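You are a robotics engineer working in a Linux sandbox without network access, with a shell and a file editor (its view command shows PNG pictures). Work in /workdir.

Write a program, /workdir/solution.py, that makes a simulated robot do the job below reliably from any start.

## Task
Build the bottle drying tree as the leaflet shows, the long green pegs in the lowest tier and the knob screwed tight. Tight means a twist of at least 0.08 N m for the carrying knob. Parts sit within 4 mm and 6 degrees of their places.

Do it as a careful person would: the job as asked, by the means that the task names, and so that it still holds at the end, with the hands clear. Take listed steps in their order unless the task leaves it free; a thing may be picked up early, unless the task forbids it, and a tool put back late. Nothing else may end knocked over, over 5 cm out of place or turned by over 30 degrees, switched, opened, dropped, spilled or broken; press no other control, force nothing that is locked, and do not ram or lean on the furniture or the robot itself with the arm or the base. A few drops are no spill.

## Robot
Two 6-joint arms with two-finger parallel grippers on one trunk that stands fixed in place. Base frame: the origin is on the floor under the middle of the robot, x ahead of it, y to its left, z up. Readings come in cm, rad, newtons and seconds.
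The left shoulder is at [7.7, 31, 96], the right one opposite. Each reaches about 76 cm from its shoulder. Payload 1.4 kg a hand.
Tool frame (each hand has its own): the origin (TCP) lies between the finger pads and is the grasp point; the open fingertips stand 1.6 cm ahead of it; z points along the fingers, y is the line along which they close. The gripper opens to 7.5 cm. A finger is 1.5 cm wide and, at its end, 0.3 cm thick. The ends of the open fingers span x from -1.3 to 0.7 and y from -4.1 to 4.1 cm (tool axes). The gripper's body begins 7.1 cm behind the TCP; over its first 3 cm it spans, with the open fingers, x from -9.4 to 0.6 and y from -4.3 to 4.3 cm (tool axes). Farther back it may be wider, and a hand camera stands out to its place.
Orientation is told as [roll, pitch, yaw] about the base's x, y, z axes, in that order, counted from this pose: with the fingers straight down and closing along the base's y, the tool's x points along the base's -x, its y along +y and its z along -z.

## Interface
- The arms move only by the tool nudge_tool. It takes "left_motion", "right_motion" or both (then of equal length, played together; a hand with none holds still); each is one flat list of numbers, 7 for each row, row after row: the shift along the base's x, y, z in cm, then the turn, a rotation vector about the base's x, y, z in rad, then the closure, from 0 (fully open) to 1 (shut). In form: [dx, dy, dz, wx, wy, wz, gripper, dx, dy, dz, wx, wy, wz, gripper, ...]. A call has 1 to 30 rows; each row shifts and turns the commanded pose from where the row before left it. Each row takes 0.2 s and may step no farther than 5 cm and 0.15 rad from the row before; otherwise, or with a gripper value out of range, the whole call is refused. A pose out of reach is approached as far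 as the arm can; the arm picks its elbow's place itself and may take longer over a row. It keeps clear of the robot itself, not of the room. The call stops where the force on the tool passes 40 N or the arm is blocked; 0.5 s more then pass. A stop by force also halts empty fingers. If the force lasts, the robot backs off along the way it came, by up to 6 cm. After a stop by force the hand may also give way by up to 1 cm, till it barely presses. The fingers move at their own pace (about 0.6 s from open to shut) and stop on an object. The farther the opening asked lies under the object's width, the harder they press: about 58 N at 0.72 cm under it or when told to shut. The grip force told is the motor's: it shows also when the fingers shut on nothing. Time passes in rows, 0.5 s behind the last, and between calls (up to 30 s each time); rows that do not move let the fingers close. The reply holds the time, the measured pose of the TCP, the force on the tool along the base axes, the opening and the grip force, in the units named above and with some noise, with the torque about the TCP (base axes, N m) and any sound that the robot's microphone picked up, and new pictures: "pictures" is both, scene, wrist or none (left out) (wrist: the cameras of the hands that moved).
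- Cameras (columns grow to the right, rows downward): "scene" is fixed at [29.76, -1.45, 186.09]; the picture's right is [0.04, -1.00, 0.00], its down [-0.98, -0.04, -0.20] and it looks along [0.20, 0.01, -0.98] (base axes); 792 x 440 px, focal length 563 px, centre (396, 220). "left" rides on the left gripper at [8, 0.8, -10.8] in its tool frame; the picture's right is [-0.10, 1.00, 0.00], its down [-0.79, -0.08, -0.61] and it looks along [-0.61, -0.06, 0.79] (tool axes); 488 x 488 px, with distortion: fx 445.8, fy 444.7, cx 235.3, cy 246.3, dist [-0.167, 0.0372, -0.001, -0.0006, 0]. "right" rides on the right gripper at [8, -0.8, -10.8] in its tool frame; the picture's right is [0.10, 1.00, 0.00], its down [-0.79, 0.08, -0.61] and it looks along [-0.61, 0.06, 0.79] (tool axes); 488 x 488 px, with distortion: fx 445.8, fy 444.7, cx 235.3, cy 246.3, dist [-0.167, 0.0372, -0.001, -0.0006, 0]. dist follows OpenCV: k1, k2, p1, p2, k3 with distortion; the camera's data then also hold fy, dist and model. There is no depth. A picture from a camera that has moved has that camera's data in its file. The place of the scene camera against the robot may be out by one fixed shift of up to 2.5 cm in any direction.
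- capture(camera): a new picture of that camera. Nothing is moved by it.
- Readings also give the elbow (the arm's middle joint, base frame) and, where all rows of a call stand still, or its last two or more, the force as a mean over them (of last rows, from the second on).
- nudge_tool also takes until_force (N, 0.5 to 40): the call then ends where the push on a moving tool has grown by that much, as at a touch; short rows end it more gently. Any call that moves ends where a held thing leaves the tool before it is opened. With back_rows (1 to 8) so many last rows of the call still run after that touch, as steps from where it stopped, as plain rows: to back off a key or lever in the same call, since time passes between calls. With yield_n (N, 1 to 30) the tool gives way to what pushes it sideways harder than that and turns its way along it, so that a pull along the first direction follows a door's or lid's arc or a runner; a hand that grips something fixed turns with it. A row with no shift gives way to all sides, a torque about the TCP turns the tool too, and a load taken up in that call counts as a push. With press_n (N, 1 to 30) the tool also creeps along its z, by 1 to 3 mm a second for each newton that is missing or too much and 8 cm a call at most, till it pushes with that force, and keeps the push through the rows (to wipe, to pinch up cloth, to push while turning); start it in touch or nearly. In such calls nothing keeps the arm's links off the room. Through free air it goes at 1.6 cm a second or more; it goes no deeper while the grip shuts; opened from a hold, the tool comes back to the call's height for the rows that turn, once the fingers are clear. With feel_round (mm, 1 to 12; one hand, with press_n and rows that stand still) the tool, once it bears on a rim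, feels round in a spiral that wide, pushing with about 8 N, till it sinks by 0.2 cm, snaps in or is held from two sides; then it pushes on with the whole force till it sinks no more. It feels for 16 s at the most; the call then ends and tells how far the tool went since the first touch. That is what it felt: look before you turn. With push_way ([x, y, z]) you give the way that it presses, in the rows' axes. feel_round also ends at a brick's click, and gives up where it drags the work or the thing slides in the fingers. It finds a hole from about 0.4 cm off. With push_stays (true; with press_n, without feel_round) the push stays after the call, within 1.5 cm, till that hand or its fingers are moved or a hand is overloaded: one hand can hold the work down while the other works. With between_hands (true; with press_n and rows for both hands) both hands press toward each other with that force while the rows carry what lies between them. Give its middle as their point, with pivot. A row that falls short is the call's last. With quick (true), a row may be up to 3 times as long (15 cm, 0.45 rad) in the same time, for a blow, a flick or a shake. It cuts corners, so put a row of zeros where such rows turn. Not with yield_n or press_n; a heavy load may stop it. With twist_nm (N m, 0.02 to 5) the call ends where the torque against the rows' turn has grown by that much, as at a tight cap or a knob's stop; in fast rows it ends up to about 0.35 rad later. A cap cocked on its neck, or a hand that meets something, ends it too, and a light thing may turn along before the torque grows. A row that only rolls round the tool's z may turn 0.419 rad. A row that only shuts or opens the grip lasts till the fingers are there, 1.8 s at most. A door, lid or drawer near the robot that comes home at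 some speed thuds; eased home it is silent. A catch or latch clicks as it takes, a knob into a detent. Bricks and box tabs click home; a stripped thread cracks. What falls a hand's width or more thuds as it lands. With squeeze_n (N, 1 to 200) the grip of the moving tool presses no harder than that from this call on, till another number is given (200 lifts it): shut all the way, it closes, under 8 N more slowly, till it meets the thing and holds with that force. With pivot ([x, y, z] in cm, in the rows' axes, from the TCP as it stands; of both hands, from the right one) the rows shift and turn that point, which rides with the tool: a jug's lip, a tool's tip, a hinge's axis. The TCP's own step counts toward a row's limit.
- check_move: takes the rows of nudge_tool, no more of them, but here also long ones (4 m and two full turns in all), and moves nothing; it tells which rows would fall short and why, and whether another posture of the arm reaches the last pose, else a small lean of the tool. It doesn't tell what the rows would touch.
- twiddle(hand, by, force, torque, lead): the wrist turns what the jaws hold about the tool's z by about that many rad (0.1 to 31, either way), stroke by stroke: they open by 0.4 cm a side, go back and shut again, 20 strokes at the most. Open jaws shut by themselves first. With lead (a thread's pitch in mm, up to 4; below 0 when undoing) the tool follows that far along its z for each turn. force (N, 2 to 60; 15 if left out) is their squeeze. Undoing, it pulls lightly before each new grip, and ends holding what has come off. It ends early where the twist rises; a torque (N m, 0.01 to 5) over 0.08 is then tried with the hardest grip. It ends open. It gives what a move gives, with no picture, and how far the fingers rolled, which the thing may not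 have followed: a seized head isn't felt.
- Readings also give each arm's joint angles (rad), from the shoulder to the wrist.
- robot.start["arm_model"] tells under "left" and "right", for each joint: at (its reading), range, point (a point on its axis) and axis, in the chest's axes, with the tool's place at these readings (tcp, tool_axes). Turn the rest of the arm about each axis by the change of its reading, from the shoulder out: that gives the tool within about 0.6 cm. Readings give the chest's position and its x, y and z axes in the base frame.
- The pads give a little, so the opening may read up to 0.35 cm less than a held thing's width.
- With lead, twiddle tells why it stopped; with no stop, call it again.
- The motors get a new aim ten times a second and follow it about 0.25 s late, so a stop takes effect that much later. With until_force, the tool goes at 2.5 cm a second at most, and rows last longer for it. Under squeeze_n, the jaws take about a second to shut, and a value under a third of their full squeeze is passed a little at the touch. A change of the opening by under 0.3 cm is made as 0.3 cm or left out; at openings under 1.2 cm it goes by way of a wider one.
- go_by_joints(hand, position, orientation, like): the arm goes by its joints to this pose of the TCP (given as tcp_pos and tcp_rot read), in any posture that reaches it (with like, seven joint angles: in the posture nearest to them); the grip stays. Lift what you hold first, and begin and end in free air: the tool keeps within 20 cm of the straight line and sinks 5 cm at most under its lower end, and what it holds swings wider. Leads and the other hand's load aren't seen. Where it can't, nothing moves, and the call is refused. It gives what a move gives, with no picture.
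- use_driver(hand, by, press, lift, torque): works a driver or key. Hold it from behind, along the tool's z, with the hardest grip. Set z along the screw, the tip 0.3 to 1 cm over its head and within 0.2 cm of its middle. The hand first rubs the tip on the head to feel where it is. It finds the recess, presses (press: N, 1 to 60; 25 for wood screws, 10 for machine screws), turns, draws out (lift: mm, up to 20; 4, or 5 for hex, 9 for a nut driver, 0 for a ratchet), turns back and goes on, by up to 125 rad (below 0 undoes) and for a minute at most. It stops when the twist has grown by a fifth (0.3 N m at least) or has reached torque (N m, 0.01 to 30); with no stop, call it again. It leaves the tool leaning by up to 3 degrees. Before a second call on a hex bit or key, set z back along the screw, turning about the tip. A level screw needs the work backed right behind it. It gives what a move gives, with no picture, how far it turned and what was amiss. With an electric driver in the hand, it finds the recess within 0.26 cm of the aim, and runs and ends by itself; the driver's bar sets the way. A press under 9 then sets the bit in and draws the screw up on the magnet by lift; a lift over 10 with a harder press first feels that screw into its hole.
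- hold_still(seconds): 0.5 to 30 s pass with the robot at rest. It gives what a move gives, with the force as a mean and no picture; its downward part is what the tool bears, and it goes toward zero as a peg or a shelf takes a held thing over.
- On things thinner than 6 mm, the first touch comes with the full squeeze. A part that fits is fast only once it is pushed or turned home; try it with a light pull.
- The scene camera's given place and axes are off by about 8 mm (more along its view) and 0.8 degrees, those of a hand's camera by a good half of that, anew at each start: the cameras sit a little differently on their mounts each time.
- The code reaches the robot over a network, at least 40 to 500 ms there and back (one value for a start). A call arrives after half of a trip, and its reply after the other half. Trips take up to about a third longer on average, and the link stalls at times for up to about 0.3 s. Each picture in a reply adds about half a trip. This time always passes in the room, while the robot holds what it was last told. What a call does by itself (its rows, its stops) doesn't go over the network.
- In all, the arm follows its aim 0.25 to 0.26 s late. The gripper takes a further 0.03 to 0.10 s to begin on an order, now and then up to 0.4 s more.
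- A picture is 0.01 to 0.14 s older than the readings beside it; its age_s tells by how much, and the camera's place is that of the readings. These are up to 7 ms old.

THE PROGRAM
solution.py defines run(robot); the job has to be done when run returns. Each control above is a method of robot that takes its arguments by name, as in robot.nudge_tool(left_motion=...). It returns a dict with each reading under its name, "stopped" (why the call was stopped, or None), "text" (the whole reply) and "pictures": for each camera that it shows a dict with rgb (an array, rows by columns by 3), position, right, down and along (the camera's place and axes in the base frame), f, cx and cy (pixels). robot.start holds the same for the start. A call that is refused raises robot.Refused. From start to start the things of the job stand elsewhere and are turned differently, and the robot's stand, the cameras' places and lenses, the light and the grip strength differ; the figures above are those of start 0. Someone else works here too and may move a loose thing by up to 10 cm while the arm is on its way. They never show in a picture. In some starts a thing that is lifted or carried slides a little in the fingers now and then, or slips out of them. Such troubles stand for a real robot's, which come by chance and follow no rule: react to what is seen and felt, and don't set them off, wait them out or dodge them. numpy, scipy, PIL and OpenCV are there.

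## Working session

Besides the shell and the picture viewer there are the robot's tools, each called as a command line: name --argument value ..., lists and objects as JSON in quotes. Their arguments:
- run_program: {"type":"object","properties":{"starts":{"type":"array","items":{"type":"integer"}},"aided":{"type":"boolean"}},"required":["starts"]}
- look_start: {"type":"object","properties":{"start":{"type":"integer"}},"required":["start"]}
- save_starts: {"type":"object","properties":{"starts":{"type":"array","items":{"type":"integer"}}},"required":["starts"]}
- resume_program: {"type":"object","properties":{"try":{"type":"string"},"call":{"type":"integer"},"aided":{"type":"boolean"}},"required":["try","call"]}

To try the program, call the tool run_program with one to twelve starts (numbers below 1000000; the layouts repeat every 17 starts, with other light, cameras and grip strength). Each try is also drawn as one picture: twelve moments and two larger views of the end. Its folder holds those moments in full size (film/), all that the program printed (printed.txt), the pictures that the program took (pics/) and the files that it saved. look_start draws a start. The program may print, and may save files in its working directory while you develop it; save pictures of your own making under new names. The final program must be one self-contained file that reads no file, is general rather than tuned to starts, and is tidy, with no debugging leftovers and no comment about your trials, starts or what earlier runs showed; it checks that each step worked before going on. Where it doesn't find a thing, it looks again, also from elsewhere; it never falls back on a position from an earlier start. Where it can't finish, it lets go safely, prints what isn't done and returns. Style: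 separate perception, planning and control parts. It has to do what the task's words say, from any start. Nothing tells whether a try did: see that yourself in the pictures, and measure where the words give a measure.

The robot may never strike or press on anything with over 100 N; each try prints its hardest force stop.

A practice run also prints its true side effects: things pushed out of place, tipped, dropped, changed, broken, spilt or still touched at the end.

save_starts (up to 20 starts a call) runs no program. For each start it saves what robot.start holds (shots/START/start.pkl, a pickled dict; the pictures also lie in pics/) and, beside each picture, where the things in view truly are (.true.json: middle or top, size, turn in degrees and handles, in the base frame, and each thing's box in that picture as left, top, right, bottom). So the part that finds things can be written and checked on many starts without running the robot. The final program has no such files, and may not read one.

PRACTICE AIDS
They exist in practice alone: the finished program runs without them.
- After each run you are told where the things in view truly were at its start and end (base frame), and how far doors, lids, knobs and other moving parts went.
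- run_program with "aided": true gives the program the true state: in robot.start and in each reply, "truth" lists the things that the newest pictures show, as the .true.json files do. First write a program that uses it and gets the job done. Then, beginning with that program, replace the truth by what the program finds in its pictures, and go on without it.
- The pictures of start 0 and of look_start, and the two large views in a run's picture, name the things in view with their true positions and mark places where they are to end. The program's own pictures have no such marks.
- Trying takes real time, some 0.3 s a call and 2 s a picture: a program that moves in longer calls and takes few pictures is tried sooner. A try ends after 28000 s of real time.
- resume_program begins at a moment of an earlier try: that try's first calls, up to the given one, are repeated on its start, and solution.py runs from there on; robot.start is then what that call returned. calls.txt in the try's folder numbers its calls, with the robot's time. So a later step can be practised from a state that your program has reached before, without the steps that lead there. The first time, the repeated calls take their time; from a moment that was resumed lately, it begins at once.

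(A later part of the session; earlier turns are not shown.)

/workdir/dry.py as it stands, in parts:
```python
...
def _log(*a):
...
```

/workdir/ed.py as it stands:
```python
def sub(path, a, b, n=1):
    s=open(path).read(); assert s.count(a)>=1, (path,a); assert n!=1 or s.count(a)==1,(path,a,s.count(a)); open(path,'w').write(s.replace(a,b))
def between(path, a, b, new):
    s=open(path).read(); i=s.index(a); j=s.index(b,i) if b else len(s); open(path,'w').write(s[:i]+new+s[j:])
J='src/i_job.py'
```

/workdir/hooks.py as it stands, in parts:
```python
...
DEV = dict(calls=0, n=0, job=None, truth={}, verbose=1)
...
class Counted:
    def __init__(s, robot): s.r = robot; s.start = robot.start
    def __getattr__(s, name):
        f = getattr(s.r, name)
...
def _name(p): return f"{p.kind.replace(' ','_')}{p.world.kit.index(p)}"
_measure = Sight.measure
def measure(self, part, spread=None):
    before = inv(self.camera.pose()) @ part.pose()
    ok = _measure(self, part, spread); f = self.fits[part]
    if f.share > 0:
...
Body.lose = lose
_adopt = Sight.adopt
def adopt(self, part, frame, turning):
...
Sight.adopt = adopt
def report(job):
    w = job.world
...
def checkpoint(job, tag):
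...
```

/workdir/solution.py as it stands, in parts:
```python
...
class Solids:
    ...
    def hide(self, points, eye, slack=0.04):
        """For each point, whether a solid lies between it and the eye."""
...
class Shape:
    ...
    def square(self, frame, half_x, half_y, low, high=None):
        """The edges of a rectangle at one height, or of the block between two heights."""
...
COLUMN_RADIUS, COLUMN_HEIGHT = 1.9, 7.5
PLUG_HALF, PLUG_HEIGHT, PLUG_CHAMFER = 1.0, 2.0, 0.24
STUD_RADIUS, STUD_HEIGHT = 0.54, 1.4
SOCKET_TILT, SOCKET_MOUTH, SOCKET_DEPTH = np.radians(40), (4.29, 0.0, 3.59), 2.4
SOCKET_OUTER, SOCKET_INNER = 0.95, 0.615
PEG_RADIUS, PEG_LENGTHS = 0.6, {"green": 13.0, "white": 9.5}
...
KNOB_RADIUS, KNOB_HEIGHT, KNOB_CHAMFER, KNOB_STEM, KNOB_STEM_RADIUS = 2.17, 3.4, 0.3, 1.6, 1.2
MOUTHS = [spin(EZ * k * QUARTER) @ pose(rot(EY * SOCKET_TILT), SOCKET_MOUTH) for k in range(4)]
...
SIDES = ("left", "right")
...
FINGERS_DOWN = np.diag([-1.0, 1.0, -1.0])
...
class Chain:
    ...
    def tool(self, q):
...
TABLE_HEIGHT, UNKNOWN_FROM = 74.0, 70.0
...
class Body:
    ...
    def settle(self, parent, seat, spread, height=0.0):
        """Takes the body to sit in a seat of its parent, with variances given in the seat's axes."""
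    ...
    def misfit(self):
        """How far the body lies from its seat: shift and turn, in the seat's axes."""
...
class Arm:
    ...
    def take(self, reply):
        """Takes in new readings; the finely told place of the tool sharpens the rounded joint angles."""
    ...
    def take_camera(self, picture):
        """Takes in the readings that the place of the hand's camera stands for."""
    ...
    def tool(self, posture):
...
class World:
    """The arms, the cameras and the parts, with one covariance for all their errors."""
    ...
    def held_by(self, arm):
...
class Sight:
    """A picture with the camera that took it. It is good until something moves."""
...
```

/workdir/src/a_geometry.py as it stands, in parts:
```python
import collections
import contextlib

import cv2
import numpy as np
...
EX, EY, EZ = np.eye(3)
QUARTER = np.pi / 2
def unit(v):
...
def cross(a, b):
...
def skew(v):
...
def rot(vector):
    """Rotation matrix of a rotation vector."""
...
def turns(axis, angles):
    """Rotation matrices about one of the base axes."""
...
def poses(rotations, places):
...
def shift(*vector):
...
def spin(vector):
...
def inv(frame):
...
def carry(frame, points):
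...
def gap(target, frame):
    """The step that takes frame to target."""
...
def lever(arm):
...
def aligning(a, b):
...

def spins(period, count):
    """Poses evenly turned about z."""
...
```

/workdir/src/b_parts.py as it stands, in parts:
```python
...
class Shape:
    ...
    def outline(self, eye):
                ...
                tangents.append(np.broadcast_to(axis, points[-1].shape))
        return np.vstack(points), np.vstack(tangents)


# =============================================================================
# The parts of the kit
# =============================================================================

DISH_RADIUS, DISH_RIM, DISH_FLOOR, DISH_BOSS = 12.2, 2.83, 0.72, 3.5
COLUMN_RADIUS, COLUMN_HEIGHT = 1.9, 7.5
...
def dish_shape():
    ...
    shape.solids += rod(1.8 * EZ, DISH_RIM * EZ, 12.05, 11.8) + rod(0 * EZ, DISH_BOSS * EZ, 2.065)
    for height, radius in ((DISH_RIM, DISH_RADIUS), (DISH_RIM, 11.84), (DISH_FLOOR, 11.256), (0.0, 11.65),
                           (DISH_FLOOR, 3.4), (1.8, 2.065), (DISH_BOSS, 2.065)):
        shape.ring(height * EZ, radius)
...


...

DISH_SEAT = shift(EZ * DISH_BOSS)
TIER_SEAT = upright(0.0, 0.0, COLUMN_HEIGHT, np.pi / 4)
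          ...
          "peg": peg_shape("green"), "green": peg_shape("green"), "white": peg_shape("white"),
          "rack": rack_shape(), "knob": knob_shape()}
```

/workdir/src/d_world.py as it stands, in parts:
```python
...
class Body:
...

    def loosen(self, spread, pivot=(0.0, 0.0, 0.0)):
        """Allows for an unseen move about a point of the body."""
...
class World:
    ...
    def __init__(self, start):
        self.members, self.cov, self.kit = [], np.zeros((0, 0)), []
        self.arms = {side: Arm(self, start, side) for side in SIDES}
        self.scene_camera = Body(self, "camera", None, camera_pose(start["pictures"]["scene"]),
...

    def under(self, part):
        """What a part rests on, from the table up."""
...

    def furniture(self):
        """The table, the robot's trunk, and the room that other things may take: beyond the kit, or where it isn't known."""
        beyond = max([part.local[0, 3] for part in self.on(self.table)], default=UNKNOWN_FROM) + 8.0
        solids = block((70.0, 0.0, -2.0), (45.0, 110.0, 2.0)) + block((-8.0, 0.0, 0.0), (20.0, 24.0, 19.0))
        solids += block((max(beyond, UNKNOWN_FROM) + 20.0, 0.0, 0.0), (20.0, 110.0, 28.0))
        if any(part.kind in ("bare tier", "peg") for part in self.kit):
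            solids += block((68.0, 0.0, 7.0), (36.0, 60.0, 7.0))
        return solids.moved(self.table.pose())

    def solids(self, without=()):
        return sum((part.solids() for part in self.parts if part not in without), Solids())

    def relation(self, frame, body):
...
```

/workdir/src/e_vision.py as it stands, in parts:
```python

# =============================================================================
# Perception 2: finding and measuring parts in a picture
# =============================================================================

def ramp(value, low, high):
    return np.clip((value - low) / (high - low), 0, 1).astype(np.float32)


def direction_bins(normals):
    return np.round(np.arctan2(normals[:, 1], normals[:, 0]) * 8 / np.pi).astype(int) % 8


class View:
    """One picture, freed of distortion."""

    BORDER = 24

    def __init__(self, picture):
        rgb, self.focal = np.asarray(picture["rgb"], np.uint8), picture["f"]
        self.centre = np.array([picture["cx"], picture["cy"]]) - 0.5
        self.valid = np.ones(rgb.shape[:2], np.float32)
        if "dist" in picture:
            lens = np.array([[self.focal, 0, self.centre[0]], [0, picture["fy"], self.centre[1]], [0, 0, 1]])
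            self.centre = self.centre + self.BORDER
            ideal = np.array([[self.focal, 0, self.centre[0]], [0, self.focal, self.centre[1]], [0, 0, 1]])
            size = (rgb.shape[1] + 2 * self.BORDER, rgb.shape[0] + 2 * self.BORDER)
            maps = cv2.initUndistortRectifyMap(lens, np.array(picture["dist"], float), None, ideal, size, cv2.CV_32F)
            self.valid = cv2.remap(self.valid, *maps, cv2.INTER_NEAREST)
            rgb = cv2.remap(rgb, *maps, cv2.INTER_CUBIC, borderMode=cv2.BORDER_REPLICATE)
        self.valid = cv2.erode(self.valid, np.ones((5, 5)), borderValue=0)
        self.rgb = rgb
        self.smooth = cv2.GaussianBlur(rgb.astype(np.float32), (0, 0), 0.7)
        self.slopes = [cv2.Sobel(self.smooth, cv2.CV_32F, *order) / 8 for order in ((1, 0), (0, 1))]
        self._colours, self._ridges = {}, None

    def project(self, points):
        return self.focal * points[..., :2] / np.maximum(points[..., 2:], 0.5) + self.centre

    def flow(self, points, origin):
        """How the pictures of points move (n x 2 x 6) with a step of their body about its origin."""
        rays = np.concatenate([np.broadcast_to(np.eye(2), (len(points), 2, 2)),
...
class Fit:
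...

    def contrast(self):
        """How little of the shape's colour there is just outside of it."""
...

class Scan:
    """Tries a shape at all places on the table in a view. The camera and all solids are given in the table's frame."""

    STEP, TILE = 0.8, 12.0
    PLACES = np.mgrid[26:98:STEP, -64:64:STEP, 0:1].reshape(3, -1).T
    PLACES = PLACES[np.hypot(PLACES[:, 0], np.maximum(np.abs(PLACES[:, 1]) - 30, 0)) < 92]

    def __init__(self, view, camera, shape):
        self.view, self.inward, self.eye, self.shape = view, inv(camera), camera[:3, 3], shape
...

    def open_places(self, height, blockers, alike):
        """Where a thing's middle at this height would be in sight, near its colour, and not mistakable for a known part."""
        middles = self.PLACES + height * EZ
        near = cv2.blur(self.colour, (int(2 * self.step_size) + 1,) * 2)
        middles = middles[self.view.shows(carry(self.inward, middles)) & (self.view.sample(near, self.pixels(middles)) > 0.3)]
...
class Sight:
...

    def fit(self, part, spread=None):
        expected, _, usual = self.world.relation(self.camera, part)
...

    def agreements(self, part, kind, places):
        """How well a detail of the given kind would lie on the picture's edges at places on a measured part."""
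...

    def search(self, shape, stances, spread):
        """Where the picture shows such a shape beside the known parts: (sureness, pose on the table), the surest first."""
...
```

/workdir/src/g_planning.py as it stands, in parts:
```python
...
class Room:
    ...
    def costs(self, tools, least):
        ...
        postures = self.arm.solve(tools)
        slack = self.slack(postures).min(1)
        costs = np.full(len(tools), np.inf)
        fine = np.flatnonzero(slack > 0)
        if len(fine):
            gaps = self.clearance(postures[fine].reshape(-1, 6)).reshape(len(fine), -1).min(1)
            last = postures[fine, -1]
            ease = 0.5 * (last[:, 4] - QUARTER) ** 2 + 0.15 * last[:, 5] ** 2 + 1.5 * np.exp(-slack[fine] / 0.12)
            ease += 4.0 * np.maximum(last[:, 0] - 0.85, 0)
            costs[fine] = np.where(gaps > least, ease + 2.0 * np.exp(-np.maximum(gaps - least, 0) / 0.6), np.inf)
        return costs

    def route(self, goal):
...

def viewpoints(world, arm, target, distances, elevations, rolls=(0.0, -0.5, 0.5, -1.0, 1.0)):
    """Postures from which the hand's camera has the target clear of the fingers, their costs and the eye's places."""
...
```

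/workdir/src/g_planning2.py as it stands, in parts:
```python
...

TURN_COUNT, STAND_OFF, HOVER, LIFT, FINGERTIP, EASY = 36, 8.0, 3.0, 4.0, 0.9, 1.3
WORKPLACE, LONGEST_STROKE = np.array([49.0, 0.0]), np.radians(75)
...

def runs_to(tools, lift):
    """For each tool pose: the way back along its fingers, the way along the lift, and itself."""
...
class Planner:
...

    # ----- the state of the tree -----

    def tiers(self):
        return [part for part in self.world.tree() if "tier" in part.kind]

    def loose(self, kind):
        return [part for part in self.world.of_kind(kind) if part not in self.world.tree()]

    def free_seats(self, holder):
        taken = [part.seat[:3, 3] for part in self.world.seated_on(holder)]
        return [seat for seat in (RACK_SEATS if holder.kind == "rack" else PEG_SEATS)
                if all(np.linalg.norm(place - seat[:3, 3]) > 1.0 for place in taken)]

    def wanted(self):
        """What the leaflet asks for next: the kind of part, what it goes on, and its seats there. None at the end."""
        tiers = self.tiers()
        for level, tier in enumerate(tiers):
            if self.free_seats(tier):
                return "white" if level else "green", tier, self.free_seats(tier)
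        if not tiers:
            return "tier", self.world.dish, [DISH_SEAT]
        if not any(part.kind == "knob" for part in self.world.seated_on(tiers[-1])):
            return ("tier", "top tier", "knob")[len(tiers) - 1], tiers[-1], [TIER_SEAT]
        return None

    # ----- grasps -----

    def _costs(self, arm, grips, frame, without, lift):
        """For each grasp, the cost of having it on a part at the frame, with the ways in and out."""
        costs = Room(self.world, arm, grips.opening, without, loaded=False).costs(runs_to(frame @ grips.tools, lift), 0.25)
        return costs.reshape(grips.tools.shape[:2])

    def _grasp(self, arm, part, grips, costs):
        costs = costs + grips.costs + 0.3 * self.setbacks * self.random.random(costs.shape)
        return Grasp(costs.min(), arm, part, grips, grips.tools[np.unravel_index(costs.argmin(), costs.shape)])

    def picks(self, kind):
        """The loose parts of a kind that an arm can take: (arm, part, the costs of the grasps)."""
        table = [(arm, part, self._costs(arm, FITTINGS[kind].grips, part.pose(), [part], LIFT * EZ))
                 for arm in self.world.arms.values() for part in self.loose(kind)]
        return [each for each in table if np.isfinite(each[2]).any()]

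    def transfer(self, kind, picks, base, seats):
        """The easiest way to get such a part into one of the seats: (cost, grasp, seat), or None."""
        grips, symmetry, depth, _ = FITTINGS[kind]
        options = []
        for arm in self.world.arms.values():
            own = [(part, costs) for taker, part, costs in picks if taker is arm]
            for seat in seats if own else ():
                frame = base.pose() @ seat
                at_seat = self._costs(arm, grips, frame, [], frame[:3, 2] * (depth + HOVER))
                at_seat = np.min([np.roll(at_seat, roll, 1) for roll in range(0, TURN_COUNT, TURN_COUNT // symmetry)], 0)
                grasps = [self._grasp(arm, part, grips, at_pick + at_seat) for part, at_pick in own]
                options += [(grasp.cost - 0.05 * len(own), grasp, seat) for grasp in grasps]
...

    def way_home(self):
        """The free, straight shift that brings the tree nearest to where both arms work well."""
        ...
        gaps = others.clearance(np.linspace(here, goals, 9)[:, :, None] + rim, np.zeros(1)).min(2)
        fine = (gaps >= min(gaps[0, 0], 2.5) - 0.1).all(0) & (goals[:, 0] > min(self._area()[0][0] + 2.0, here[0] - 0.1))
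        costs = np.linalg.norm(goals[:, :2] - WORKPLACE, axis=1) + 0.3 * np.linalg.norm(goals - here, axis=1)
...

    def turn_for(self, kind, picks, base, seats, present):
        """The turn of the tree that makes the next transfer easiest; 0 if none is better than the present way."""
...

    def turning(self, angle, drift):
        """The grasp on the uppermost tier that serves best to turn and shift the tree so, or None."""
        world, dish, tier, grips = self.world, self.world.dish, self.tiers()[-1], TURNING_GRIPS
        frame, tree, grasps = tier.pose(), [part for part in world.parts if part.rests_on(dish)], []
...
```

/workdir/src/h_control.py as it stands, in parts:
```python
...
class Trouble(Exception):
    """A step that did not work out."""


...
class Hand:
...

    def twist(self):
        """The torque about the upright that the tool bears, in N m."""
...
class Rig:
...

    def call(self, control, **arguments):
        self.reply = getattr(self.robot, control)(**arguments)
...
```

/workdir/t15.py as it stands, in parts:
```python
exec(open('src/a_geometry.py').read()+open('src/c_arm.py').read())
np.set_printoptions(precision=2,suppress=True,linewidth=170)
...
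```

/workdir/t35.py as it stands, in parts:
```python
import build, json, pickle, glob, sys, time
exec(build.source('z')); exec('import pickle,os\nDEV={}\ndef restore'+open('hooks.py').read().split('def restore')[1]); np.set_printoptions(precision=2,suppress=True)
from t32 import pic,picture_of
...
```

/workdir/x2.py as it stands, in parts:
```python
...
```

```bash
cd /workdir && cp -r src old/src4 && python3 - <<'E'
from ed import *
B,D,V='src/b_parts.py','src/d_world.py','src/e_vision.py'
sub(B,'DISH_RADIUS, DISH_RIM, DISH_FLOOR, DISH_BOSS = 12.2, 2.83, 0.72, 3.5','DISH_RADIUS, DISH_RIM, DISH_FLOOR, DISH_BOSS = 12.2, 2.83, 0.5, 3.5')
sub(B,'(DISH_FLOOR, 11.256), (0.0, 11.65),\n                           (DISH_FLOOR, 3.4)','(0.72, 11.256), (0.0, 11.65),\n                           (0.72, 3.4)')
sub(B,'''        return np.vstack(points), np.vstack(tangents)
''','''        return np.vstack(points), np.vstack(tangents)

    def resting(self, rotation):
        """The pose in which it lies on z = 0 when turned so, with its middle over the origin."""
        middle = rotation @ self.core.mean(0)
        return pose(rotation, (-middle[0], -middle[1], -(self.points @ rotation[2]).min()))
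''')
sub(B,'''          "rack": rack_shape(), "knob": knob_shape()}
''','''          "rack": rack_shape(), "knob": knob_shape()}


def tipped(kind, tilt):
    """A part tipped by so many degrees toward +x; a tier has two of its sockets down."""
    return SHAPES[kind].resting(rot(EY * np.radians(tilt)) @ rot(EZ * np.pi / 4))
''')
sub(D,'''    def loosen(self, spread,''','''    def middle(self):
        return carry(self.pose(), self.shape.core.mean(0))

    def loosen(self, spread,''')
sub(D,'''        self.members, self.cov, self.kit = [], np.zeros((0, 0)), []
''','''        self.members, self.cov, self.kit, self.area = [], np.zeros((0, 0)), [], None
''')
between(D,'    def under(self, part):','    def under(self, part):','''    def tiers(self):
        return [part for part in self.tree() if "tier" in part.kind]

    def free_seats(self, holder):
        """The empty holes of a rack or sockets of a tier."""
        taken = [part.seat[:3, 3] for part in self.seated_on(holder)]
        return [seat for seat in (RACK_SEATS if holder.kind == "rack" else PEG_SEATS)
                if all(np.linalg.norm(place - seat[:3, 3]) > 1.0 for place in taken)]

    def strays(self):
        """The parts that have fallen over, or into the dish."""
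        return [part for part in self.parts if part.seat is None
                and (part.parent is self.dish or (part.parent is self.table and part.local[2, 2] < 0.99))]

''')
between(D,'    def furniture(self):','    def solids(self, without','''    def furniture(self):
        """The table, the robot's trunk, and the room that other things may take: beyond the kit, or where it isn't known."""
        beyond = UNKNOWN_FROM if self.area is None else max(self.area[1][0] + 8.0, UNKNOWN_FROM)
        solids = block((70.0, 0.0, -2.0), (45.0, 110.0, 2.0)) + block((-8.0, 0.0, 0.0), (20.0, 24.0, 19.0))
        solids += block((beyond + 20.0, 0.0, 0.0), (20.0, 110.0, 28.0))
        if not self.dish.placed and self.tiers():
            solids += block((60.0, 0.0, 0.0), (28.0, 30.0, 8.0 + COLUMN_HEIGHT * len(self.tiers())))
        if self.area is None or any(part.kind not in PEG_LENGTHS for part in self.lost()):
            solids += block((68.0, 0.0, 7.0), (36.0, 60.0, 7.0))
        return solids.moved(self.table.pose())

''')
between(V,'    def contrast(self):','    def contrast(self):','''    def sureness(self, on_its_colour):
        """How surely it is the thing itself that was fitted: about 1.6 for a clear view of it."""
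        return self.quality + 0.3 * self.tint + 0.5 * (self.quality if on_its_colour else self.contrast()) - 0.01 * self.surprise

''')
between(V,'class Scan:','    def __init__(self, view, camera, shape)','''class Scan:
    """Tries a shape at all places on the table in a view. The camera and all solids are given in the table's frame."""

    STEP, TILE = 0.8, 12.0
    PLACES = np.mgrid[26:98:STEP, -64:64:STEP, 0:1].reshape(3, -1).T
    DISTANCES = np.hypot(PLACES[:, 0], np.maximum(np.abs(PLACES[:, 1]) - 30, 0))

''')
sub(V,'''    def open_places(self, height, blockers, alike):''','''    def open_places(self, height, reach, blockers, alike):''')
sub(V,'''        middles = self.PLACES + height * EZ
''','''        middles = self.PLACES[self.DISTANCES < reach] + height * EZ
''')
between(V,'    def fit(self, part, spread=None):','    def agreements(','''    def fit(self, part, sighted=False):
        """`sighted` says that the part's pose has come from this picture, and so is right across the line of sight."""
        expected, _, spread = self.world.relation(self.camera, part)
        if sighted:
            middle = carry(expected, part.shape.core.mean(0))
            rows = skew(unit(middle)) @ lever(middle - expected[:3, 3])[:3] / Scan.STEP
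            spread = np.linalg.solve(np.eye(6) + spread @ rows.T @ rows, spread)
        return Fit(self.view, part.shape, expected, spread, self.blockers(self.camera.pose(), [part]))

    def measure(self, part, sighted=False):
        """Fits the part and, if it is seen where it may be, takes that in. Tells whether it was."""
        fit = self.fits[part] = self.fit(part, sighted)
        if fit.sound:
            self.world.fuse(self.world.relation(self.camera, part)[1], *fit.measurement())
        return fit.sound

    def sees(self, part):
        """Like measure, but takes no part in twice."""
        return self.fits[part].sound if part in self.fits else self.measure(part)

    def misses(self, part):
        """Whether the part should have been in plain view, but was not found there."""
        return not self.sees(part) and self.fits[part].share > 0.45

''')
between(V,'    def search(self, shape, stances, spread):',None,'''    def search(self, shape, stances, reach):
        """Poses on the table at which the picture seems to show such a shape beside the known parts, the likeliest first."""
        world, table = self.world, self.world.table.pose()
        alike = world.solids([part for part in world.parts if part.shape.colour != shape.colour or part is world.dish])
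        scan, height = Scan(self.view, inv(table) @ self.camera.pose(), shape), carry(stances[0], shape.core)[:, 2].mean()
        return scan.candidates(stances, scan.open_places(height, reach, self.blockers(table), alike.moved(inv(table))))[:9]


def choose_place(sights, body, places, parts):
    """Moves the body to another of its possible places if the given parts fit the pictures clearly better there."""

    def merit(place):
        with body.supposed(place):
            fits = [sight.fit(part) for sight in sights for part in parts]
        return np.average([0.0] + [fit.quality * fit.tint - 0.02 * fit.surprise for fit in fits],
                          weights=[0.1 * len(parts)] + [fit.share for fit in fits])

    present = merit(body.local)
    if present < 0.55:
        merits = [merit(place) for place in places]
        if max(merits) > max(present + 0.05, 0.25):
            body.local = places[np.argmax(merits)]


def measure_tree(sights, angles=np.arange(-7, 8) * QUARTER / 15):
    """Measures the dish and what marks its turn, trying the given turns from where it is taken to stand."""
    world = sights[0].world
    dish, marks = world.dish, [part for part in world.tree() if "tier" in part.kind or part.kind == "green"]
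    for sight in sights:
        sight.sees(dish)
    if marks:
        dish.loosen(spread_of(0.0, 0.0, 0.0, 0.05))
        choose_place(sights, dish, [dish.local @ spin(EZ * angle) for angle in angles], marks)
    for part in marks:
        for sight in sights:
            sight.sees(part)
''')
open('src/f_stock.py','w').write('''

# =============================================================================
# Perception 3: taking stock of the kit
# =============================================================================

Stances = collections.namedtuple("Stances", "poses spread reach least_share")


def standing(symmetry, count):
    return Stances(spins(2 * np.pi / symmetry, count), spread_of(4.0, 0.01, 0.002, 0.15 if count > 1 else 0.001), 92.0, 0.6)


def fallen(kind, tilt):
    if kind in PEG_LENGTHS:
        return Stances(spins(np.pi, 24) @ shift(0.9 * EZ) @ tipped(kind, tilt), spread_of(4.0, 1.5, 0.15, 0.1), 77.0, 0.4)
    return Stances(spins(2 * np.pi, 24 if tilt < 180 else 1) @ tipped(kind, tilt), spread_of(4.0, 0.7, 0.12, 0.15), 92.0, 0.4)


STANCES = {"bare dish": [standing(1, 1)], "dish": [standing(1, 1)], "rack": [standing(2, 15)], "bare tier": [standing(4, 6)],
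           "tier": [standing(4, 6), fallen("tier", 116), fallen("tier", 58)],
           "top tier": [standing(4, 6), fallen("top tier", 116), fallen("top tier", 58)],
           "knob": [standing(1, 1), fallen("knob", 180), fallen("knob", 90), fallen("knob", 62)],
           "green": [fallen("green", 90)], "white": [fallen("white", 90)]}
PLUG_TURNS = np.arange(30) * QUARTER / 30
SURE = 1.3


class Stock:
    """Finds the parts, and gathers from close views what tells them apart."""

    def __init__(self, world):
        self.world, self.evidence, self.overseen = world, {}, set()
        self.finds, self.mistakes = {}, []

    def survey(self, sight):
        """Measures all the known parts but the pegs; the big ones first."""
        if self.world.dish.placed:
            measure_tree([sight])
        for part in sorted(self.world.parts, key=lambda part: -part.shape.girth):
            if part.kind not in ("peg", *PEG_LENGTHS):
                sight.sees(part)

    def check(self, sight):
        """Measures what stands on the table in the scene camera's picture, and gives up what has gone from its place in it."""
        for part in sorted(self.world.on(self.world.table), key=lambda part: -part.shape.girth):
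            if part.kind not in PEG_LENGTHS and sight.sees(part):
                self.overseen.add(part)
            elif part in self.overseen and sight.misses(part):
                self.overseen.remove(part)
                part.lose()

    # ----- finding -----

    def gather(self, sight):
        """Searches a picture for the parts whose places are not known. What it finds is still to be confirmed."""
        absent = set()
        for part in self.world.lost():
            if part.kind == "dish" and not self.world.tiers():
                part.kind = "bare dish"
                del self.evidence[part]
            if part.kind not in absent and not self._find(sight, part):
                absent.add(part.kind)

    def _find(self, sight, part):
        last, best = part.local, (SURE, None)
        for put, sighted, least_share in list(self._guesses(sight, part)):
            put()
            fit = sight.fit(part, sighted)
            if fit.sound and fit.share > least_share:
                mistaken = sum(np.linalg.norm(part.middle() - place) < 2.5 for kind, place in self.mistakes if kind == part.kind)
                best = max(best, (self.sureness(fit, part) - 0.15 * mistaken, put, sighted), key=lambda guess: guess[0])
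        if best[1] is None:
            part.attach(None, last, 0.0)
            return False
        best[1]()
        _log("ADOPT", DEV["calls"], _name(part), round(best[0], 2), part.middle(), part.pose()[:3, 2], part.seat is not None)
        sight.measure(part, best[2])
        self.finds[part] = part.middle()
        return True

    def _guesses(self, sight, part):
        """Where a lost part may be: (what puts it there, whether that came from the picture, how much must be in sight)."""
        world = self.world
        for holder, seat in self._open_seats(part):
            spread = spread_of(0.05, 0.7 if part.kind == "knob" else 0.15, 0.07 if holder.kind == "rack" else 0.02, 0.03)
            yield functools.partial(part.settle, holder, seat, spread), False, 0.3
        for stances in STANCES[part.kind][:None if world.area else 1]:
            for frame in sight.search(part.shape, stances.poses, stances.reach):
                if part.kind == "dish":
                    frame = frame @ spin(EZ * heading(part.local))
                elif part.kind == "rack" and abs(wrap(heading(frame) - heading(part.local))) > QUARTER:
                    frame = frame @ spin(EZ * np.pi)
                yield functools.partial(self._lay, part, frame, stances.spread), True, stances.least_share

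    def _open_seats(self, part):
        world = self.world
        tiers = world.tiers() if world.dish.placed else []
        if part.kind in PEG_LENGTHS:
            holders = world.of_kind("rack") + (tiers[:1] if part.kind == "green" else tiers[1:])
            return [(holder, seat) for holder in holders for seat in world.free_seats(holder)]
        if world.dish.placed and part.kind == STACK[len(tiers)]:
            return [(tiers[-1], TIER_SEAT) if tiers else (world.dish, DISH_SEAT)]
        return []

    def _lay(self, part, frame, spread):
        """Takes a part to rest at a pose on the table, or in the dish if that is there."""
        world, holder, middle = self.world, self.world.table, part.shape.core.mean(0)
        if world.area and part is not world.dish and world.dish.placed:
            if np.linalg.norm((carry(frame, middle) - world.dish.local[:3, 3])[:2]) < DISH_RADIUS - 1.0:
                holder, frame = world.dish, shift(DISH_FLOOR * EZ) @ inv(world.dish.local) @ frame
        part.attach(holder, frame, 0.0)
        part.loosen(spread, middle)

    def sureness(self, fit, part):
        return fit.sureness(part.shape.colour == "red" and part.parent in self.world.kit)

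    def confirms(self, sight, part):
        return sight.sees(part) and (part not in self.finds or self.sureness(sight.fits[part], part) > SURE - 0.15)

    def reject(self, part):
        """Gives up a part that is not what, or not where, it was taken to be."""
        self.mistakes.append((part.kind, self.finds.pop(part, part.middle())))
        if part.kind.startswith("bare") or not self.world.area:
            for each in [part, *self.world.on(part)]:
                self.evidence.pop(each, None)
        part.lose()

    # ----- telling apart -----

    def note(self, sight):
        """Adds up the signs of the plug's turn on the dish, of plug or stud on a tier, and of the pegs' colours."""
        for part, fit in sight.fits.items():
            weight = min(1.0, 30 / np.linalg.norm(fit.frame[:3, 3])) ** 2
            if fit.sound and part.kind == "bare dish":
                self._add(part, weight * sight.agreements(part, "plug", [DISH_SEAT @ spin(EZ * a) for a in PLUG_TURNS]))
            elif fit.sound and part.kind == "bare tier":
                self._add(part, weight * np.r_[[sight.agreements(part, kind, [TIER_SEAT])[0] for kind in ("stud", "plug")]])
            elif fit.sound and part.kind == "rack":
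                for peg in self.world.on(part):
                    points = carry(fit.frame @ peg.local, SHAPES["green"].core[6:])
                    shown = sight.view.shows(points)
                    green = sight.view.sample(sight.view.colour("green"), sight.view.project(points))
                    self._add(peg, np.array([(green * shown).sum(), shown.sum()]))

    def _add(self, part, signs):
        self.evidence[part] = self.evidence.get(part, 0) + signs

    def conclude(self):
        """Names the parts by the signs, once all have been seen."""
        world, evidence = self.world, self.evidence
        for dish in world.of_kind("bare dish"):
            dish.kind, dish.local = "dish", dish.local @ spin(EZ * wrap(PLUG_TURNS[evidence[dish].argmax()], QUARTER))
            dish.loosen(spread_of(0.0, 0.0, 0.0, 0.05))
        if world.area:
            return
        tiers = sorted(world.of_kind("bare tier"), key=lambda tier: evidence[tier][0] / (evidence[tier].sum() + 1e-9))
        for tier, kind in zip(tiers, STACK):
            tier.kind = kind
        pegs = sorted(world.of_kind("peg"), key=lambda peg: -evidence[peg][0] / (evidence[peg][1] + 1e-9))
        for rank, peg in enumerate(pegs):
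            peg.kind = "green" if rank < 4 else "white"
        places = np.array([part.local[:2, 3] for part in world.on(world.table)])
        world.area = places.min(0), places.max(0)
''')
sub('src/a_geometry.py','import contextlib\n','import contextlib\nimport functools\n')
sub(B,'DISH_SEAT = shift','STACK = ("tier", "tier", "top tier", "knob")\nDISH_SEAT = shift')
sub('src/g_planning.py','''        slack = self.slack(postures).min(1)
        costs = np.full(len(tools), np.inf)
        fine = np.flatnonzero(slack > 0)
        if len(fine):
            gaps = self.clearance(postures[fine].reshape(-1, 6)).reshape(len(fine), -1).min(1)
            last = postures[fine, -1]
            ease = 0.5 * (last[:, 4] - QUARTER) ** 2 + 0.15 * last[:, 5] ** 2 + 1.5 * np.exp(-slack[fine] / 0.12)
            ease += 4.0 * np.maximum(last[:, 0] - 0.85, 0)
            costs[fine] = np.where(gaps > least, ease + 2.0 * np.exp(-np.maximum(gaps - least, 0) / 0.6), np.inf)
        return costs
''','''        slack, last = self.slack(postures).min(1), postures[:, -1]
        gaps = np.where(slack > 0, np.inf, -np.inf)
        for stage in (postures[:, -1:], postures[:, :-1]):
            fine = gaps > least
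            if stage[fine].size:
                gaps[fine] = np.minimum(gaps[fine], self.clearance(stage[fine].reshape(-1, 6)).reshape(fine.sum(), -1).min(1))
        ease = 0.5 * (last[:, 4] - QUARTER) ** 2 + 0.15 * last[:, 5] ** 2 + 4.0 * np.maximum(last[:, 0] - 0.85, 0)
        tightness = 1.5 * np.exp(-np.maximum(slack, 0) / 0.12) + 2.0 * np.exp(-np.maximum(gaps - least, 0) / 0.6)
        return np.where(gaps > least, ease + tightness, np.inf)
''')
E
```

```text
(no output)
```

```bash
cd /workdir && python3 - <<'E'
from ed import *
P,Q,H='src/g_planning.py','src/g_planning2.py','src/h_control.py'
between(P,'def viewpoints(',None,'''def viewpoints(world, arm, marks, distances, elevations, rolls=(0.0, -0.5, 0.5, -1.0, 1.0)):
    """Postures from which the hand's camera has the marks clear of the fingers, their costs, and the ways to the eye."""
    mount = arm.camera.local
    ray = mount[:3, :3] @ unit([0.0, -0.27, 1.0])
    azimuth, elevation = (grid.ravel() for grid in np.meshgrid(np.arange(24) * np.pi / 12, np.radians(elevations)))
    way, roll, distance = (grid.ravel() for grid in np.meshgrid(np.arange(len(azimuth)), rolls, distances))
    sights = turns(2, azimuth) @ turns(1, elevation - QUARTER)
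    rotations, eyes = sights[way] @ turns(2, roll) @ FINGERS_DOWN @ aligning(ray, EZ), sights[way, :, 2] * distance[:, None]
    tools = poses(rotations, marks.mean(0) + eyes - rotations @ mount[:3, 3])
    costs = Room(world, arm, arm.opening).costs(tools[:, None], ROUTE_MARGIN + 0.5)
    fine = np.isfinite(costs)
    blockers = sum((each.solids() for each in world.arms.values() if each is not arm), world.solids())
    for k in np.unique(way[fine]):
        costs[way == k] += 4 * blockers.hide(marks + 1.2 * sights[k, :, 2], marks.mean(0) + min(distances) * sights[k, :, 2]).mean()
    return arm.solve(tools[fine]), costs[fine], eyes[fine]


def watching_post(world, arm, marks, other_eye):
    """A posture from which the hand's camera sees the marks well, across the other eye's line of sight; or None."""
    postures, costs, eyes = viewpoints(world, arm, marks, (23.0, 28.0, 34.0), (10, 20, 30, 40, 50, 65), (0.0, -0.6, 0.6, -1.2, 1.2))
    costs = costs + 0.06 * np.linalg.norm(eyes, axis=1) + 0.1 * np.abs(postures - arm.posture()).sum(1)
    costs += 1.5 * (unit(eyes) @ unit(other_eye - marks.mean(0))) ** 2
    return postures[costs.argmin()] if len(postures) else None
''')
between(Q,'TURN_COUNT, STAND_OFF','def runs_to','''TURN_COUNT, STAND_OFF, HOVER, LIFT, EASY = 36, 8.0, 3.0, 4.0, 1.3
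WORKPLACE, LONGEST_STROKE = np.array([49.0, 0.0]), np.radians(75)


class Grips:
    """The ways to grip a round stretch of a part: tool poses (slant x turn) in the part's frame, and their costs.

    `slants` holds the slants in degrees for each distance of the grip from the TCP toward the fingertips. A part whose ends
    are alike may be taken `flipped`, and with a `dip` the fingertips go down till they touch what it lies on."""

    def __init__(self, handle, width, opening, best_slant, slants, flipped=np.eye(4), dip=0.0):
        self.handle, self.width, self.opening, self.flipped, self.dip = handle, width, opening, flipped, dip
        self.central = not handle[:2, 3].any()
        backs, slants = np.array([(back, np.radians(slant)) for back in slants for slant in slants[back]]).T
        rows = poses(turns(1, -slants) @ FINGERS_DOWN, np.zeros(3)) @ poses(np.eye(3), -backs[:, None] * EZ)
        self.tools = handle @ spins(2 * np.pi, TURN_COUNT) @ rows[:, None]
        self.costs = (2.0 * (slants - np.radians(best_slant)) ** 2 + 1.5 * backs)[:, None]


Pick = collections.namedtuple("Pick", "arm part grips costs")
Grasp = collections.namedtuple("Grasp", "cost arm part grips tool")
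Fitting = collections.namedtuple("Fitting", "symmetry depth grips other_grips")


def tier_fitting():
    column = shift(EZ * 6.4), 2 * COLUMN_RADIUS, 6.0, 30
    sockets = [Grips(mouth @ shift(-EZ * 0.6), 2 * SOCKET_OUTER, 3.6, 0, {0.0: range(-110, 111, 10)}) for mouth in MOUTHS]
    return Fitting(4, PLUG_HEIGHT, Grips(*column, {0.0: range(15, 76, 5), 0.9: range(55, 77, 3)}),
                   [Grips(*column, {0.0: range(-110, 131, 5), 0.9: range(55, 120, 3)}), *sockets])


def knob_fitting():
    head = shift(EZ * 2.5), 2 * KNOB_RADIUS, 6.3, 35
    return Fitting(TURN_COUNT, STUD_HEIGHT, Grips(*head, {0.0: range(15, 66, 5), 0.9: range(48, 63, 2)}),
                   [Grips(*head, {0.0: range(-175, 181, 5), 0.9: range(48, 181, 4)})])


def peg_fitting(length):
    across = [*range(-100, -49, 10), *range(50, 101, 10)]
    slants = {0.0: range(-100, 101, 10), 0.85: across, 1.1: across, 1.35: across}
    return Fitting(TURN_COUNT, SOCKET_DEPTH, Grips(shift(EZ * (length - 2.0)), 2 * PEG_RADIUS, 2.8, 8, {0.0: range(-5, 41, 5)}),
                   [Grips(shift(EZ * height), 2 * PEG_RADIUS, 2.3, 20, slants, flipped, 0.45)
                    for height in (length - 2.5, length / 2) for flipped in (np.eye(4), pose(rot(EX * np.pi), EZ * length))])


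FITTINGS = {"tier": tier_fitting(), "top tier": tier_fitting(), "knob": knob_fitting(),
            **{kind: peg_fitting(length) for kind, length in PEG_LENGTHS.items()}}
TURNING_GRIPS = Grips(shift(EZ * 6.5), 2 * COLUMN_RADIUS, 5.4, 30, {0.0: range(15, 76, 5)})
SCREWING_GRIPS = Grips(shift(EZ * 2.5), 2 * KNOB_RADIUS, 5.9, 50, {0.0: range(30, 76, 5)})


''')
between(Q,'    # ----- the state of the tree -----','    def way_home(self):','''    def wanted(self):
        """What the leaflet asks for next: the kind of part, what it goes on, and its seats there. None at the end."""
        world, tiers = self.world, self.world.tiers()
        for level, tier in enumerate(tiers):
            if world.free_seats(tier):
                return "white" if level else "green", tier, world.free_seats(tier)
        if not tiers:
            return STACK[0], world.dish, [DISH_SEAT]
        return None if any(part.kind == "knob" for part in world.tree()) else (STACK[len(tiers)], tiers[-1], [TIER_SEAT])

    # ----- grasps -----

    def _costs(self, arm, grips, frame, without, lift, least=0.25, slants=slice(None)):
        """For each grasp, the cost of having it on a part at the frame, with the ways in and out."""
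        costs, room = np.full(grips.tools.shape[:2], np.inf), Room(self.world, arm, grips.opening, without, loaded=False)
        costs[slants] = room.costs(runs_to(frame @ grips.tools[slants], lift), least).reshape(-1, TURN_COUNT)
        return costs

    def _grasp(self, arm, part, grips, costs):
        costs = costs + grips.costs + 0.3 * self.setbacks * self.random.random(costs.shape)
        return Grasp(costs.min(), arm, part, grips, grips.flipped @ grips.tools[np.unravel_index(costs.argmin(), costs.shape)])

    def picks(self, parts, anyhow=False):
        """How the arms can take the parts: by the usual grips, or anyhow."""
        least = 0.25 - 0.1 * self.setbacks * anyhow
        picks = [Pick(arm, part, grips, self._costs(arm, grips, shift(grips.dip * EZ) @ part.pose() @ grips.flipped, [part], LIFT * EZ, least))
                 for arm in self.world.arms.values() for part in parts
                 for grips in (FITTINGS[part.kind].other_grips if anyhow else [FITTINGS[part.kind].grips])]
        return [pick for pick in picks if np.isfinite(pick.costs).any()]

    def transfer(self, picks, base, seats):
        """The grasp that most easily gets a part into one of the seats, or None."""
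        groups, grasps = collections.defaultdict(list), []
        for pick in picks:
            groups[pick.arm, pick.grips] += [pick] if pick.grips.central else []
        for (arm, grips), group in groups.items():
            for seat in seats if group else ():
                symmetry, depth = FITTINGS[group[0].part.kind][:2]
                frame, slants = base.pose() @ seat, np.isfinite([pick.costs for pick in group]).any((0, 2))
                costs = self._costs(arm, grips, frame, [], frame[:3, 2] * (depth + HOVER), slants=slants)
                costs = np.min([np.roll(costs, roll, 1) for roll in range(0, TURN_COUNT, TURN_COUNT // symmetry)], 0)
                grasps += [self._grasp(arm, pick.part, grips, pick.costs + costs - 0.05 * len(group)) for pick in group]
        return cheapest(grasps)

    def seating(self, part, grips, base, seats):
        """Of the seats, and the turns in which the held part fits them, the easiest; None if none can be reached."""
        symmetry, depth = FITTINGS[part.kind][:2]
        room, options = Room(self.world, part.parent, grips.opening, loaded=False), []
        for seat in seats:
            ways = seat @ spins(2 * np.pi, symmetry)
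            costs = room.costs(runs_to(base.pose() @ ways @ inv(part.local), (base.pose() @ seat)[:3, 2] * (depth + HOVER)), 0.0)
            options.append((costs.min(), ways[costs.argmin()]))
        return cheapest(options) and cheapest(options)[1]

    # ----- bringing things within easy reach -----

    @staticmethod
    def _stances(part, held, lying):
        """Poses in which to let go of a held part, and their costs: upright or leaning so little that it rights itself,
        or lying with its foot toward the robot."""
        if lying:
            rests = tipped(part.kind, 116 if "tier" in part.kind else 90) @ spins(2 * np.pi, min(FITTINGS[part.kind].symmetry, 12))
            stances = poses(turns(2, np.radians([-40, -20, 0, 20, 40])), np.zeros(3))[:, None] @ rests
            return stances.reshape(-1, 4, 4), 0.0
        leans, steeper = np.radians([0.0, 8.0, 15.0]), unit(cross(held[2, :3], -EZ))
        stances = spins(2 * np.pi, 24)[:, None] @ np.array([part.shape.resting(rot(steeper * lean)) for lean in leans])
        return stances.reshape(-1, 4, 4), np.tile(12 * leans, 24)

    def spot(self, arm, part, held, grips, lying):
        """A free place at which the arm can put a part down and take it again: (cost, pose), or None."""
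        world, (low, high), table = self.world, self.world.area, self.world.table.pose()
        places = np.array([(x, y, 0.0) for x in np.arange(low[0], high[0] + 1, 2.5) for y in np.arange(low[1] - 6, high[1] + 7, 2.5)])
        size = 7.0 if lying else 0.65 * part.shape.girth
        gaps = world.solids([part]).clearance(carry(table, places) + 2 * EZ, np.array(size), 6.0)
        away = np.linalg.norm((places - arm.chain.root)[:, :2], axis=1)
        costs = (0.1 * (away - 52.0)) ** 2 - 0.2 * gaps + 0.02 * np.linalg.norm((places - part.pose()[:3, 3])[:, :2], axis=1)
        fine = (gaps > 2.0) & (np.linalg.norm(places[:, :2] - WORKPLACE, axis=1) > DISH_RADIUS + 8.0)
        room, (stances, extra) = Room(world, arm, grips.opening, [part], loaded=False), self._stances(part, held, lying)
        options, usual = [], FITTINGS[part.kind].grips
        for index in sorted(np.flatnonzero(fine), key=costs.__getitem__)[:30]:
            frames = table @ shift(places[index]) @ stances
            awkward = room.costs(runs_to(shift(grips.dip * EZ) @ frames @ inv(held), LIFT * EZ), 0.25) + extra
            if np.isfinite(awkward.min()):
                frame = frames[awkward.argmin()]
                again = 0.0 if lying else (self._costs(arm, usual, table @ righted(inv(table) @ frame), [part], LIFT * EZ) + usual.costs).min()
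                options.append((costs[index] + 0.5 * awkward.min() + again, frame))
                if len(options) > 5:
                    break
        return cheapest(options)

    def fetching(self, picks):
        """The grasp with which a part is best stood in a handier place or, if it has fallen over, laid there; or None."""
        grasps = [self._grasp(arm, part, grips, np.where(np.arange(len(costs))[:, None] == slant, costs, np.inf))
                  for arm, part, grips, costs in picks for slant in np.flatnonzero(np.isfinite(costs).any(1))]
        for lying in (False, True):
            suited = [grasp for grasp in grasps if (grasp.part.pose()[2, 2] < 0.9 if lying else
                                                    grasp.part.kind not in PEG_LENGTHS and grasp.tool[2, 2] < 0.1)]
            for grasp in sorted(suited, key=lambda grasp: grasp.cost)[:24]:
                if self.spot(grasp.arm, grasp.part, inv(grasp.tool), grasp.grips, lying):
                    return grasp
        return None

    def salvage(self):
        """The grasp with which a stray part is best taken to the tree, a rack or a free place; or None."""
        world, wanted, picks = self.world, self.wanted(), self.picks(self.world.strays(), anyhow=True)
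        pegs = [pick for pick in picks if pick.part.kind in PEG_LENGTHS]
        grasps = [self.transfer(pegs, rack, world.free_seats(rack)) for rack in world.of_kind("rack")]
        grasps.append(wanted and self.transfer([pick for pick in picks if pick.part.kind == wanted[0]], *wanted[1:]))
        return cheapest(grasps) or self.fetching(picks)

    # ----- moving the tree -----

''')
sub(Q,'min(self._area()[0][0] + 2.0,','min(self.world.area[0][0] + 2.0,')
between(Q,'    def turn_for(','    def turning(','''    def turn_for(self, choose, present):
        """The turn of the tree after which `choose` gives the easiest grasp; 0 if none is much better than the present one."""
        dish, options = self.world.dish, [present and (present.cost - 1.0, 0.0), (1e3, 0.0)]
        for angle in np.radians([30, -30, 45, -45, 60, -60, 90, -90, 120, -120, 150, -150, 180]):
            with dish.supposed(dish.local @ spin(EZ * angle)):
                then = choose()
            options.append(then and (then.cost + 0.3 * abs(angle), angle))
            if abs(angle) > 0.7 and cheapest(options)[0] < 0.3 * abs(angle) + 0.5:
                break
        return cheapest(options)[1]

''')
sub(Q,'self.tiers()[-1], TURNING','self.world.tiers()[-1], TURNING')
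sub('src/a_geometry.py','def spins(period','''def righted(frame):
    """The pose on z = 0 that a thing comes to when it is let go nearly upright."""
    return upright(frame[0, 3], frame[1, 3], 0.0, heading(frame))


def spins(period''')
sub(H,'''    """A step that did not work out."""
''','''    """A step that did not work out, and the parts that may not be where they were taken to be."""

    def __init__(self, message, *parts):
        super().__init__(message)
        self.parts = parts
''')
sub(H,'''    def twist(self):''','''    def holds_fast(self):
        """Whether the fingers stand as wide as the stretch that they were shut on."""
        return -0.5 < self.arm.opening - self.grips.width < 0.3

    def twist(self):''')
between(H,'    def call(self, control',None,'''    def _ask(self, control, **arguments):
        try:
            return getattr(self.robot, control)(**arguments)
        except self.robot.Refused as refusal:
            raise Trouble(f"{control} was refused: {refusal}") from refusal

    def call(self, control, **arguments):
        self.reply = self._ask(control, **arguments)
        for arm in self.world.arms.values():
            arm.take(self.reply)
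        return self.reply

    def sight(self, name):
        picture = self._ask("capture", camera=name)["pictures"][name]
        if name == "scene":
            return Sight(self.world, self.world.scene_camera, picture)
        self.world.arms[name].take_camera(picture)
        return Sight(self.world, self.world.arms[name].camera, picture)
''')
open(J,'w').write('''

# =============================================================================
# Control 2: looking, taking, seating and screwing
# =============================================================================

TIGHT_TWIST, THREAD_PITCH, KNOB_SQUEEZE, STARTED = 0.08, 0.175, 20, 0.15
SLIDES = np.array([upright(0.0, 0.0, -down, yaw) for down in (0.0, 1.5, 3.0) for yaw in np.radians(range(-45, 45, 15))])


class Skills:
    def __init__(self, robot):
        self.world = World(robot.start)
        self.rig, self.stock, self.plan = Rig(robot, self.world), Stock(self.world), Planner(self.world)
        self.hands, self.doubted = list(self.rig.hands.values()), set()

    # ----- moving and looking -----

    def other(self, hand):
        return next(each for each in self.hands if each is not hand)

    def hands_for(self, place):
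        """Both hands, the nearer one first."""
        return sorted(self.hands, key=lambda hand: np.linalg.norm(place - hand.arm.chain.root))

    def go(self, hand, posture):
        route = Room(self.world, hand.arm, hand.arm.opening).route(posture)
        if route is None:
            raise Trouble(f"the {hand.side} arm has no free way")
        hand.travel(route)

    def park(self, *hands):
        """Takes hands out of the way; one that holds something stays over the table."""
        for hand in hands:
            posture = LADEN if self.world.held_by(hand.arm) else PARKED
            if np.abs(hand.arm.posture() - posture).max() > 0.15:
                self.go(hand, posture)

    def look(self, hand, part):
        """Takes a picture with the hand's camera, and measures a part and what it rests on."""
        sight = self.rig.sight(hand.side)
        for each in [*self.world.under(part), part]:
            sight.measure(each)
        return sight

    def tour(self, hand, marks, count, distances, elevations, visited):
        """Pictures of some marks from postures that are easy, yet unlike those visited."""
        for _ in range(count):
            self.park(self.other(hand))
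            postures, costs, _ = viewpoints(self.world, hand.arm, marks, distances, elevations)
            if not len(postures) or self.world.held_by(hand.arm):
                return
            if visited:
                costs = costs - 1.5 * np.linalg.norm(postures[:, None] - visited, axis=2).min(1)
            visited.append(postures[costs.argmin()])
            self.go(hand, visited[-1])
            sight = self.rig.sight(hand.side)
            self.stock.survey(sight)
            self.stock.note(sight)
            yield sight

    def post(self, helper, hand, frame):
        """Sets the helping hand's camera to watch the other hand's work along the frame's z."""
        posture = watching_post(self.world, helper.arm, carry(frame, np.arange(5)[:, None] * EZ), hand.arm.camera.pose()[:3, 3])
        if posture is not None:
            self.go(helper, posture)

    def jolt(self, part, across, yaw):
        """Allows for an unseen move of the thing on the table that a part belongs to."""
        [*self.world.under(part), part][0].loosen(spread_of(across, 0.0, 0.0, yaw))

    # ----- taking a part and putting it down -----

    def reach_for(self, grasp):
        """Brings the open fingers round a part, after a look from close by."""
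        hand, arm, part = self.rig.hands[grasp.arm.side], grasp.arm, grasp.part
        hand.open_to(grasp.grips.opening)
        self.go(hand, arm.solve(part.pose() @ grasp.tool @ shift(-EZ * STAND_OFF)))
        if not self.look(hand, part).sees(part):
            raise Trouble(f"the {part.kind} is not seen where it was", part)
        goal, hand.grips = part.pose() @ grasp.tool, grasp.grips
        hand.glide(goal @ shift(-EZ * 2.5), 1.5)
        hand.glide(goal, 0.7, free=not grasp.grips.dip)
        _log("REACH", _name(part), (inv(goal) @ arm.pose())[:3, 3] * 10)
        return hand

    def shut(self, hand, part, squeeze=FULL_SQUEEZE):
        width = hand.open_to(0.0, squeeze)
        if width < PEG_RADIUS and part not in self.world.tree():
            self.stock.reject(part)
        if not hand.holds_fast():
            raise Trouble(f"the fingers shut to {width:.1f} cm on the {part.kind}", part)

    def withdraw(self, hand):
        """Opens the fingers and draws them back from what they were round."""
        hand.open_to(hand.grips.opening)
        hand.grips = None
        hand.glide(hand.arm.pose() @ shift(-EZ * STAND_OFF), 1.5)

    def pick(self, grasp):
        hand, arm, part, grips = self.reach_for(grasp), grasp.arm, grasp.part, grasp.grips
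        self.shut(hand, part)
        self.jolt(part, 0.15, 0.02)
        grip = inv(arm.pose()) @ part.pose() @ grips.flipped @ grips.handle
        grip[1, 3] = 0.0
        grip[:3, :3] = aligning(grip[:3, 2], unit(grip[:3, 2] * [1, 0, 1])) @ grip[:3, :3]
        part.attach(arm, grip @ inv(grips.handle), 0.0)
        self.loosen_grip(hand, part)
        hand.glide(shift(EZ * LIFT) @ arm.pose(), 0.8, free=False)
        return hand

    def loosen_grip(self, hand, part, scale=1.0):
        """Allows for a slide of the held part between the pads."""
        spread, axis = np.diag(np.square([0.25, 0.08, 0.25, 0.015, 0.05, 0.015])), (part.local @ hand.grips.handle)[:3, 2]
        if "tier" in part.kind:
            spread[3:, 3:] += 0.04 ** 2 * np.outer(axis, axis)
        part.loosen(spread * scale ** 2, hand.grips.handle[:3, 3])

    def see_held(self, hand, part, watchers, base=None):
        """Measures how the part lies in the fingers, searching ever more widely, and where its base stands."""
        for scale in (1.0, 3.0, 6.0):
            self.loosen_grip(hand, part, scale)
            sights = [self.look(each, base) if base else self.rig.sight(each.side) for each in watchers]
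            if "tier" in part.kind:
                choose_place(sights, part, part.local @ SLIDES, [part])
            if any([sight.measure(part) for sight in sights]):
                return base is None or any(sight.sees(base) for sight in sights)
        raise Trouble(f"the {part.kind} is not seen in the hand")

    def set_down(self, hand, part):
        """Stands the held part on a free and handy place of the table, or else lays it there."""
        world, arm, table = self.world, hand.arm, self.world.table
        self.see_held(hand, part, [hand])
        ways = (True,) if part.kind in PEG_LENGTHS else (False, True)
        spot = next(filter(None, (self.plan.spot(arm, part, part.local, hand.grips, lying) for lying in ways)), None)
        if spot is None:
            raise Trouble(f"there is no place to put the {part.kind} down")
        place = inv(table.pose()) @ spot[1]
        _log("DOWN", _name(part), place[:3, 3], np.degrees(np.arccos(place[2, 2])))
        self.go(hand, arm.solve(shift(EZ * HOVER) @ spot[1] @ inv(part.local)))
        self.see_held(hand, part, [hand])
        hand.glide(shift(-EZ * 0.3) @ table.pose() @ place @ inv(part.local), 0.5, free=False)
        hand.open_to(hand.grips.opening)
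        if place[2, 2] > 0.9:
            part.attach(table, righted(place), spread_of(0.4, 0.01, 0.002, 0.1))
        else:
            part.attach(table, place, spread_of(0.6, 0.1, 0.05, 0.1))
        self.withdraw(hand)
        if not self.look(hand, part).sees(part):
            raise Trouble(f"the {part.kind} is not seen where it was put down", part)

    # ----- putting a part into its seat -----

    def enter(self, hand, part, base, mouth):
        """Starts the held part into the mouth of its seat, after rehearsing the way just short of it."""
        arm, helper, trim = hand.arm, self.other(hand), np.zeros(3)

        def tool_at(height):
            return base.pose() @ mouth @ shift(trim + EZ * height) @ inv(part.local)

        def offset():
            return (inv(base.pose() @ mouth) @ part.pose())[:3, 3]

        self.post(helper, hand, base.pose() @ mouth)
        for attempt in range(5):
            if not self.see_held(hand, part, [helper, hand], base):
                raise Trouble(f"the {base.kind} is not seen where it was", base)
            ends = arm.solve(np.array([tool_at(1.8), tool_at(-FITTINGS[part.kind].depth)]))
            if not hand.holds_fast() or Room(self.world, arm, arm.opening).slack(ends).min() < -0.03:
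                raise Trouble(f"the {part.kind} has slid in the fingers")
            _log("seen", offset() * 10)
            hand.glide(tool_at(1.8), 0.7)
            for gain in (0.9, 0.5):
                hand.run_up(tool_at(1.8), tool_at(0.5))
                miss = offset() - EZ * 0.5
                trim -= gain * miss * [1, 1, 0.5]
                _log("rehearsed", miss * 10)
                if gain > 0.8:
                    self.look(helper, base).measure(part)
            hand.run_up(tool_at(1.4), tool_at(-0.6))
            _log("ENTER", _name(part), attempt, offset() * 10)
            if -offset()[2] > STARTED + 1.5 * max(np.hypot(*offset()[:2]) - 0.2, 0.0):
                return
            hand.glide(tool_at(1.8), 0.7, free=False)
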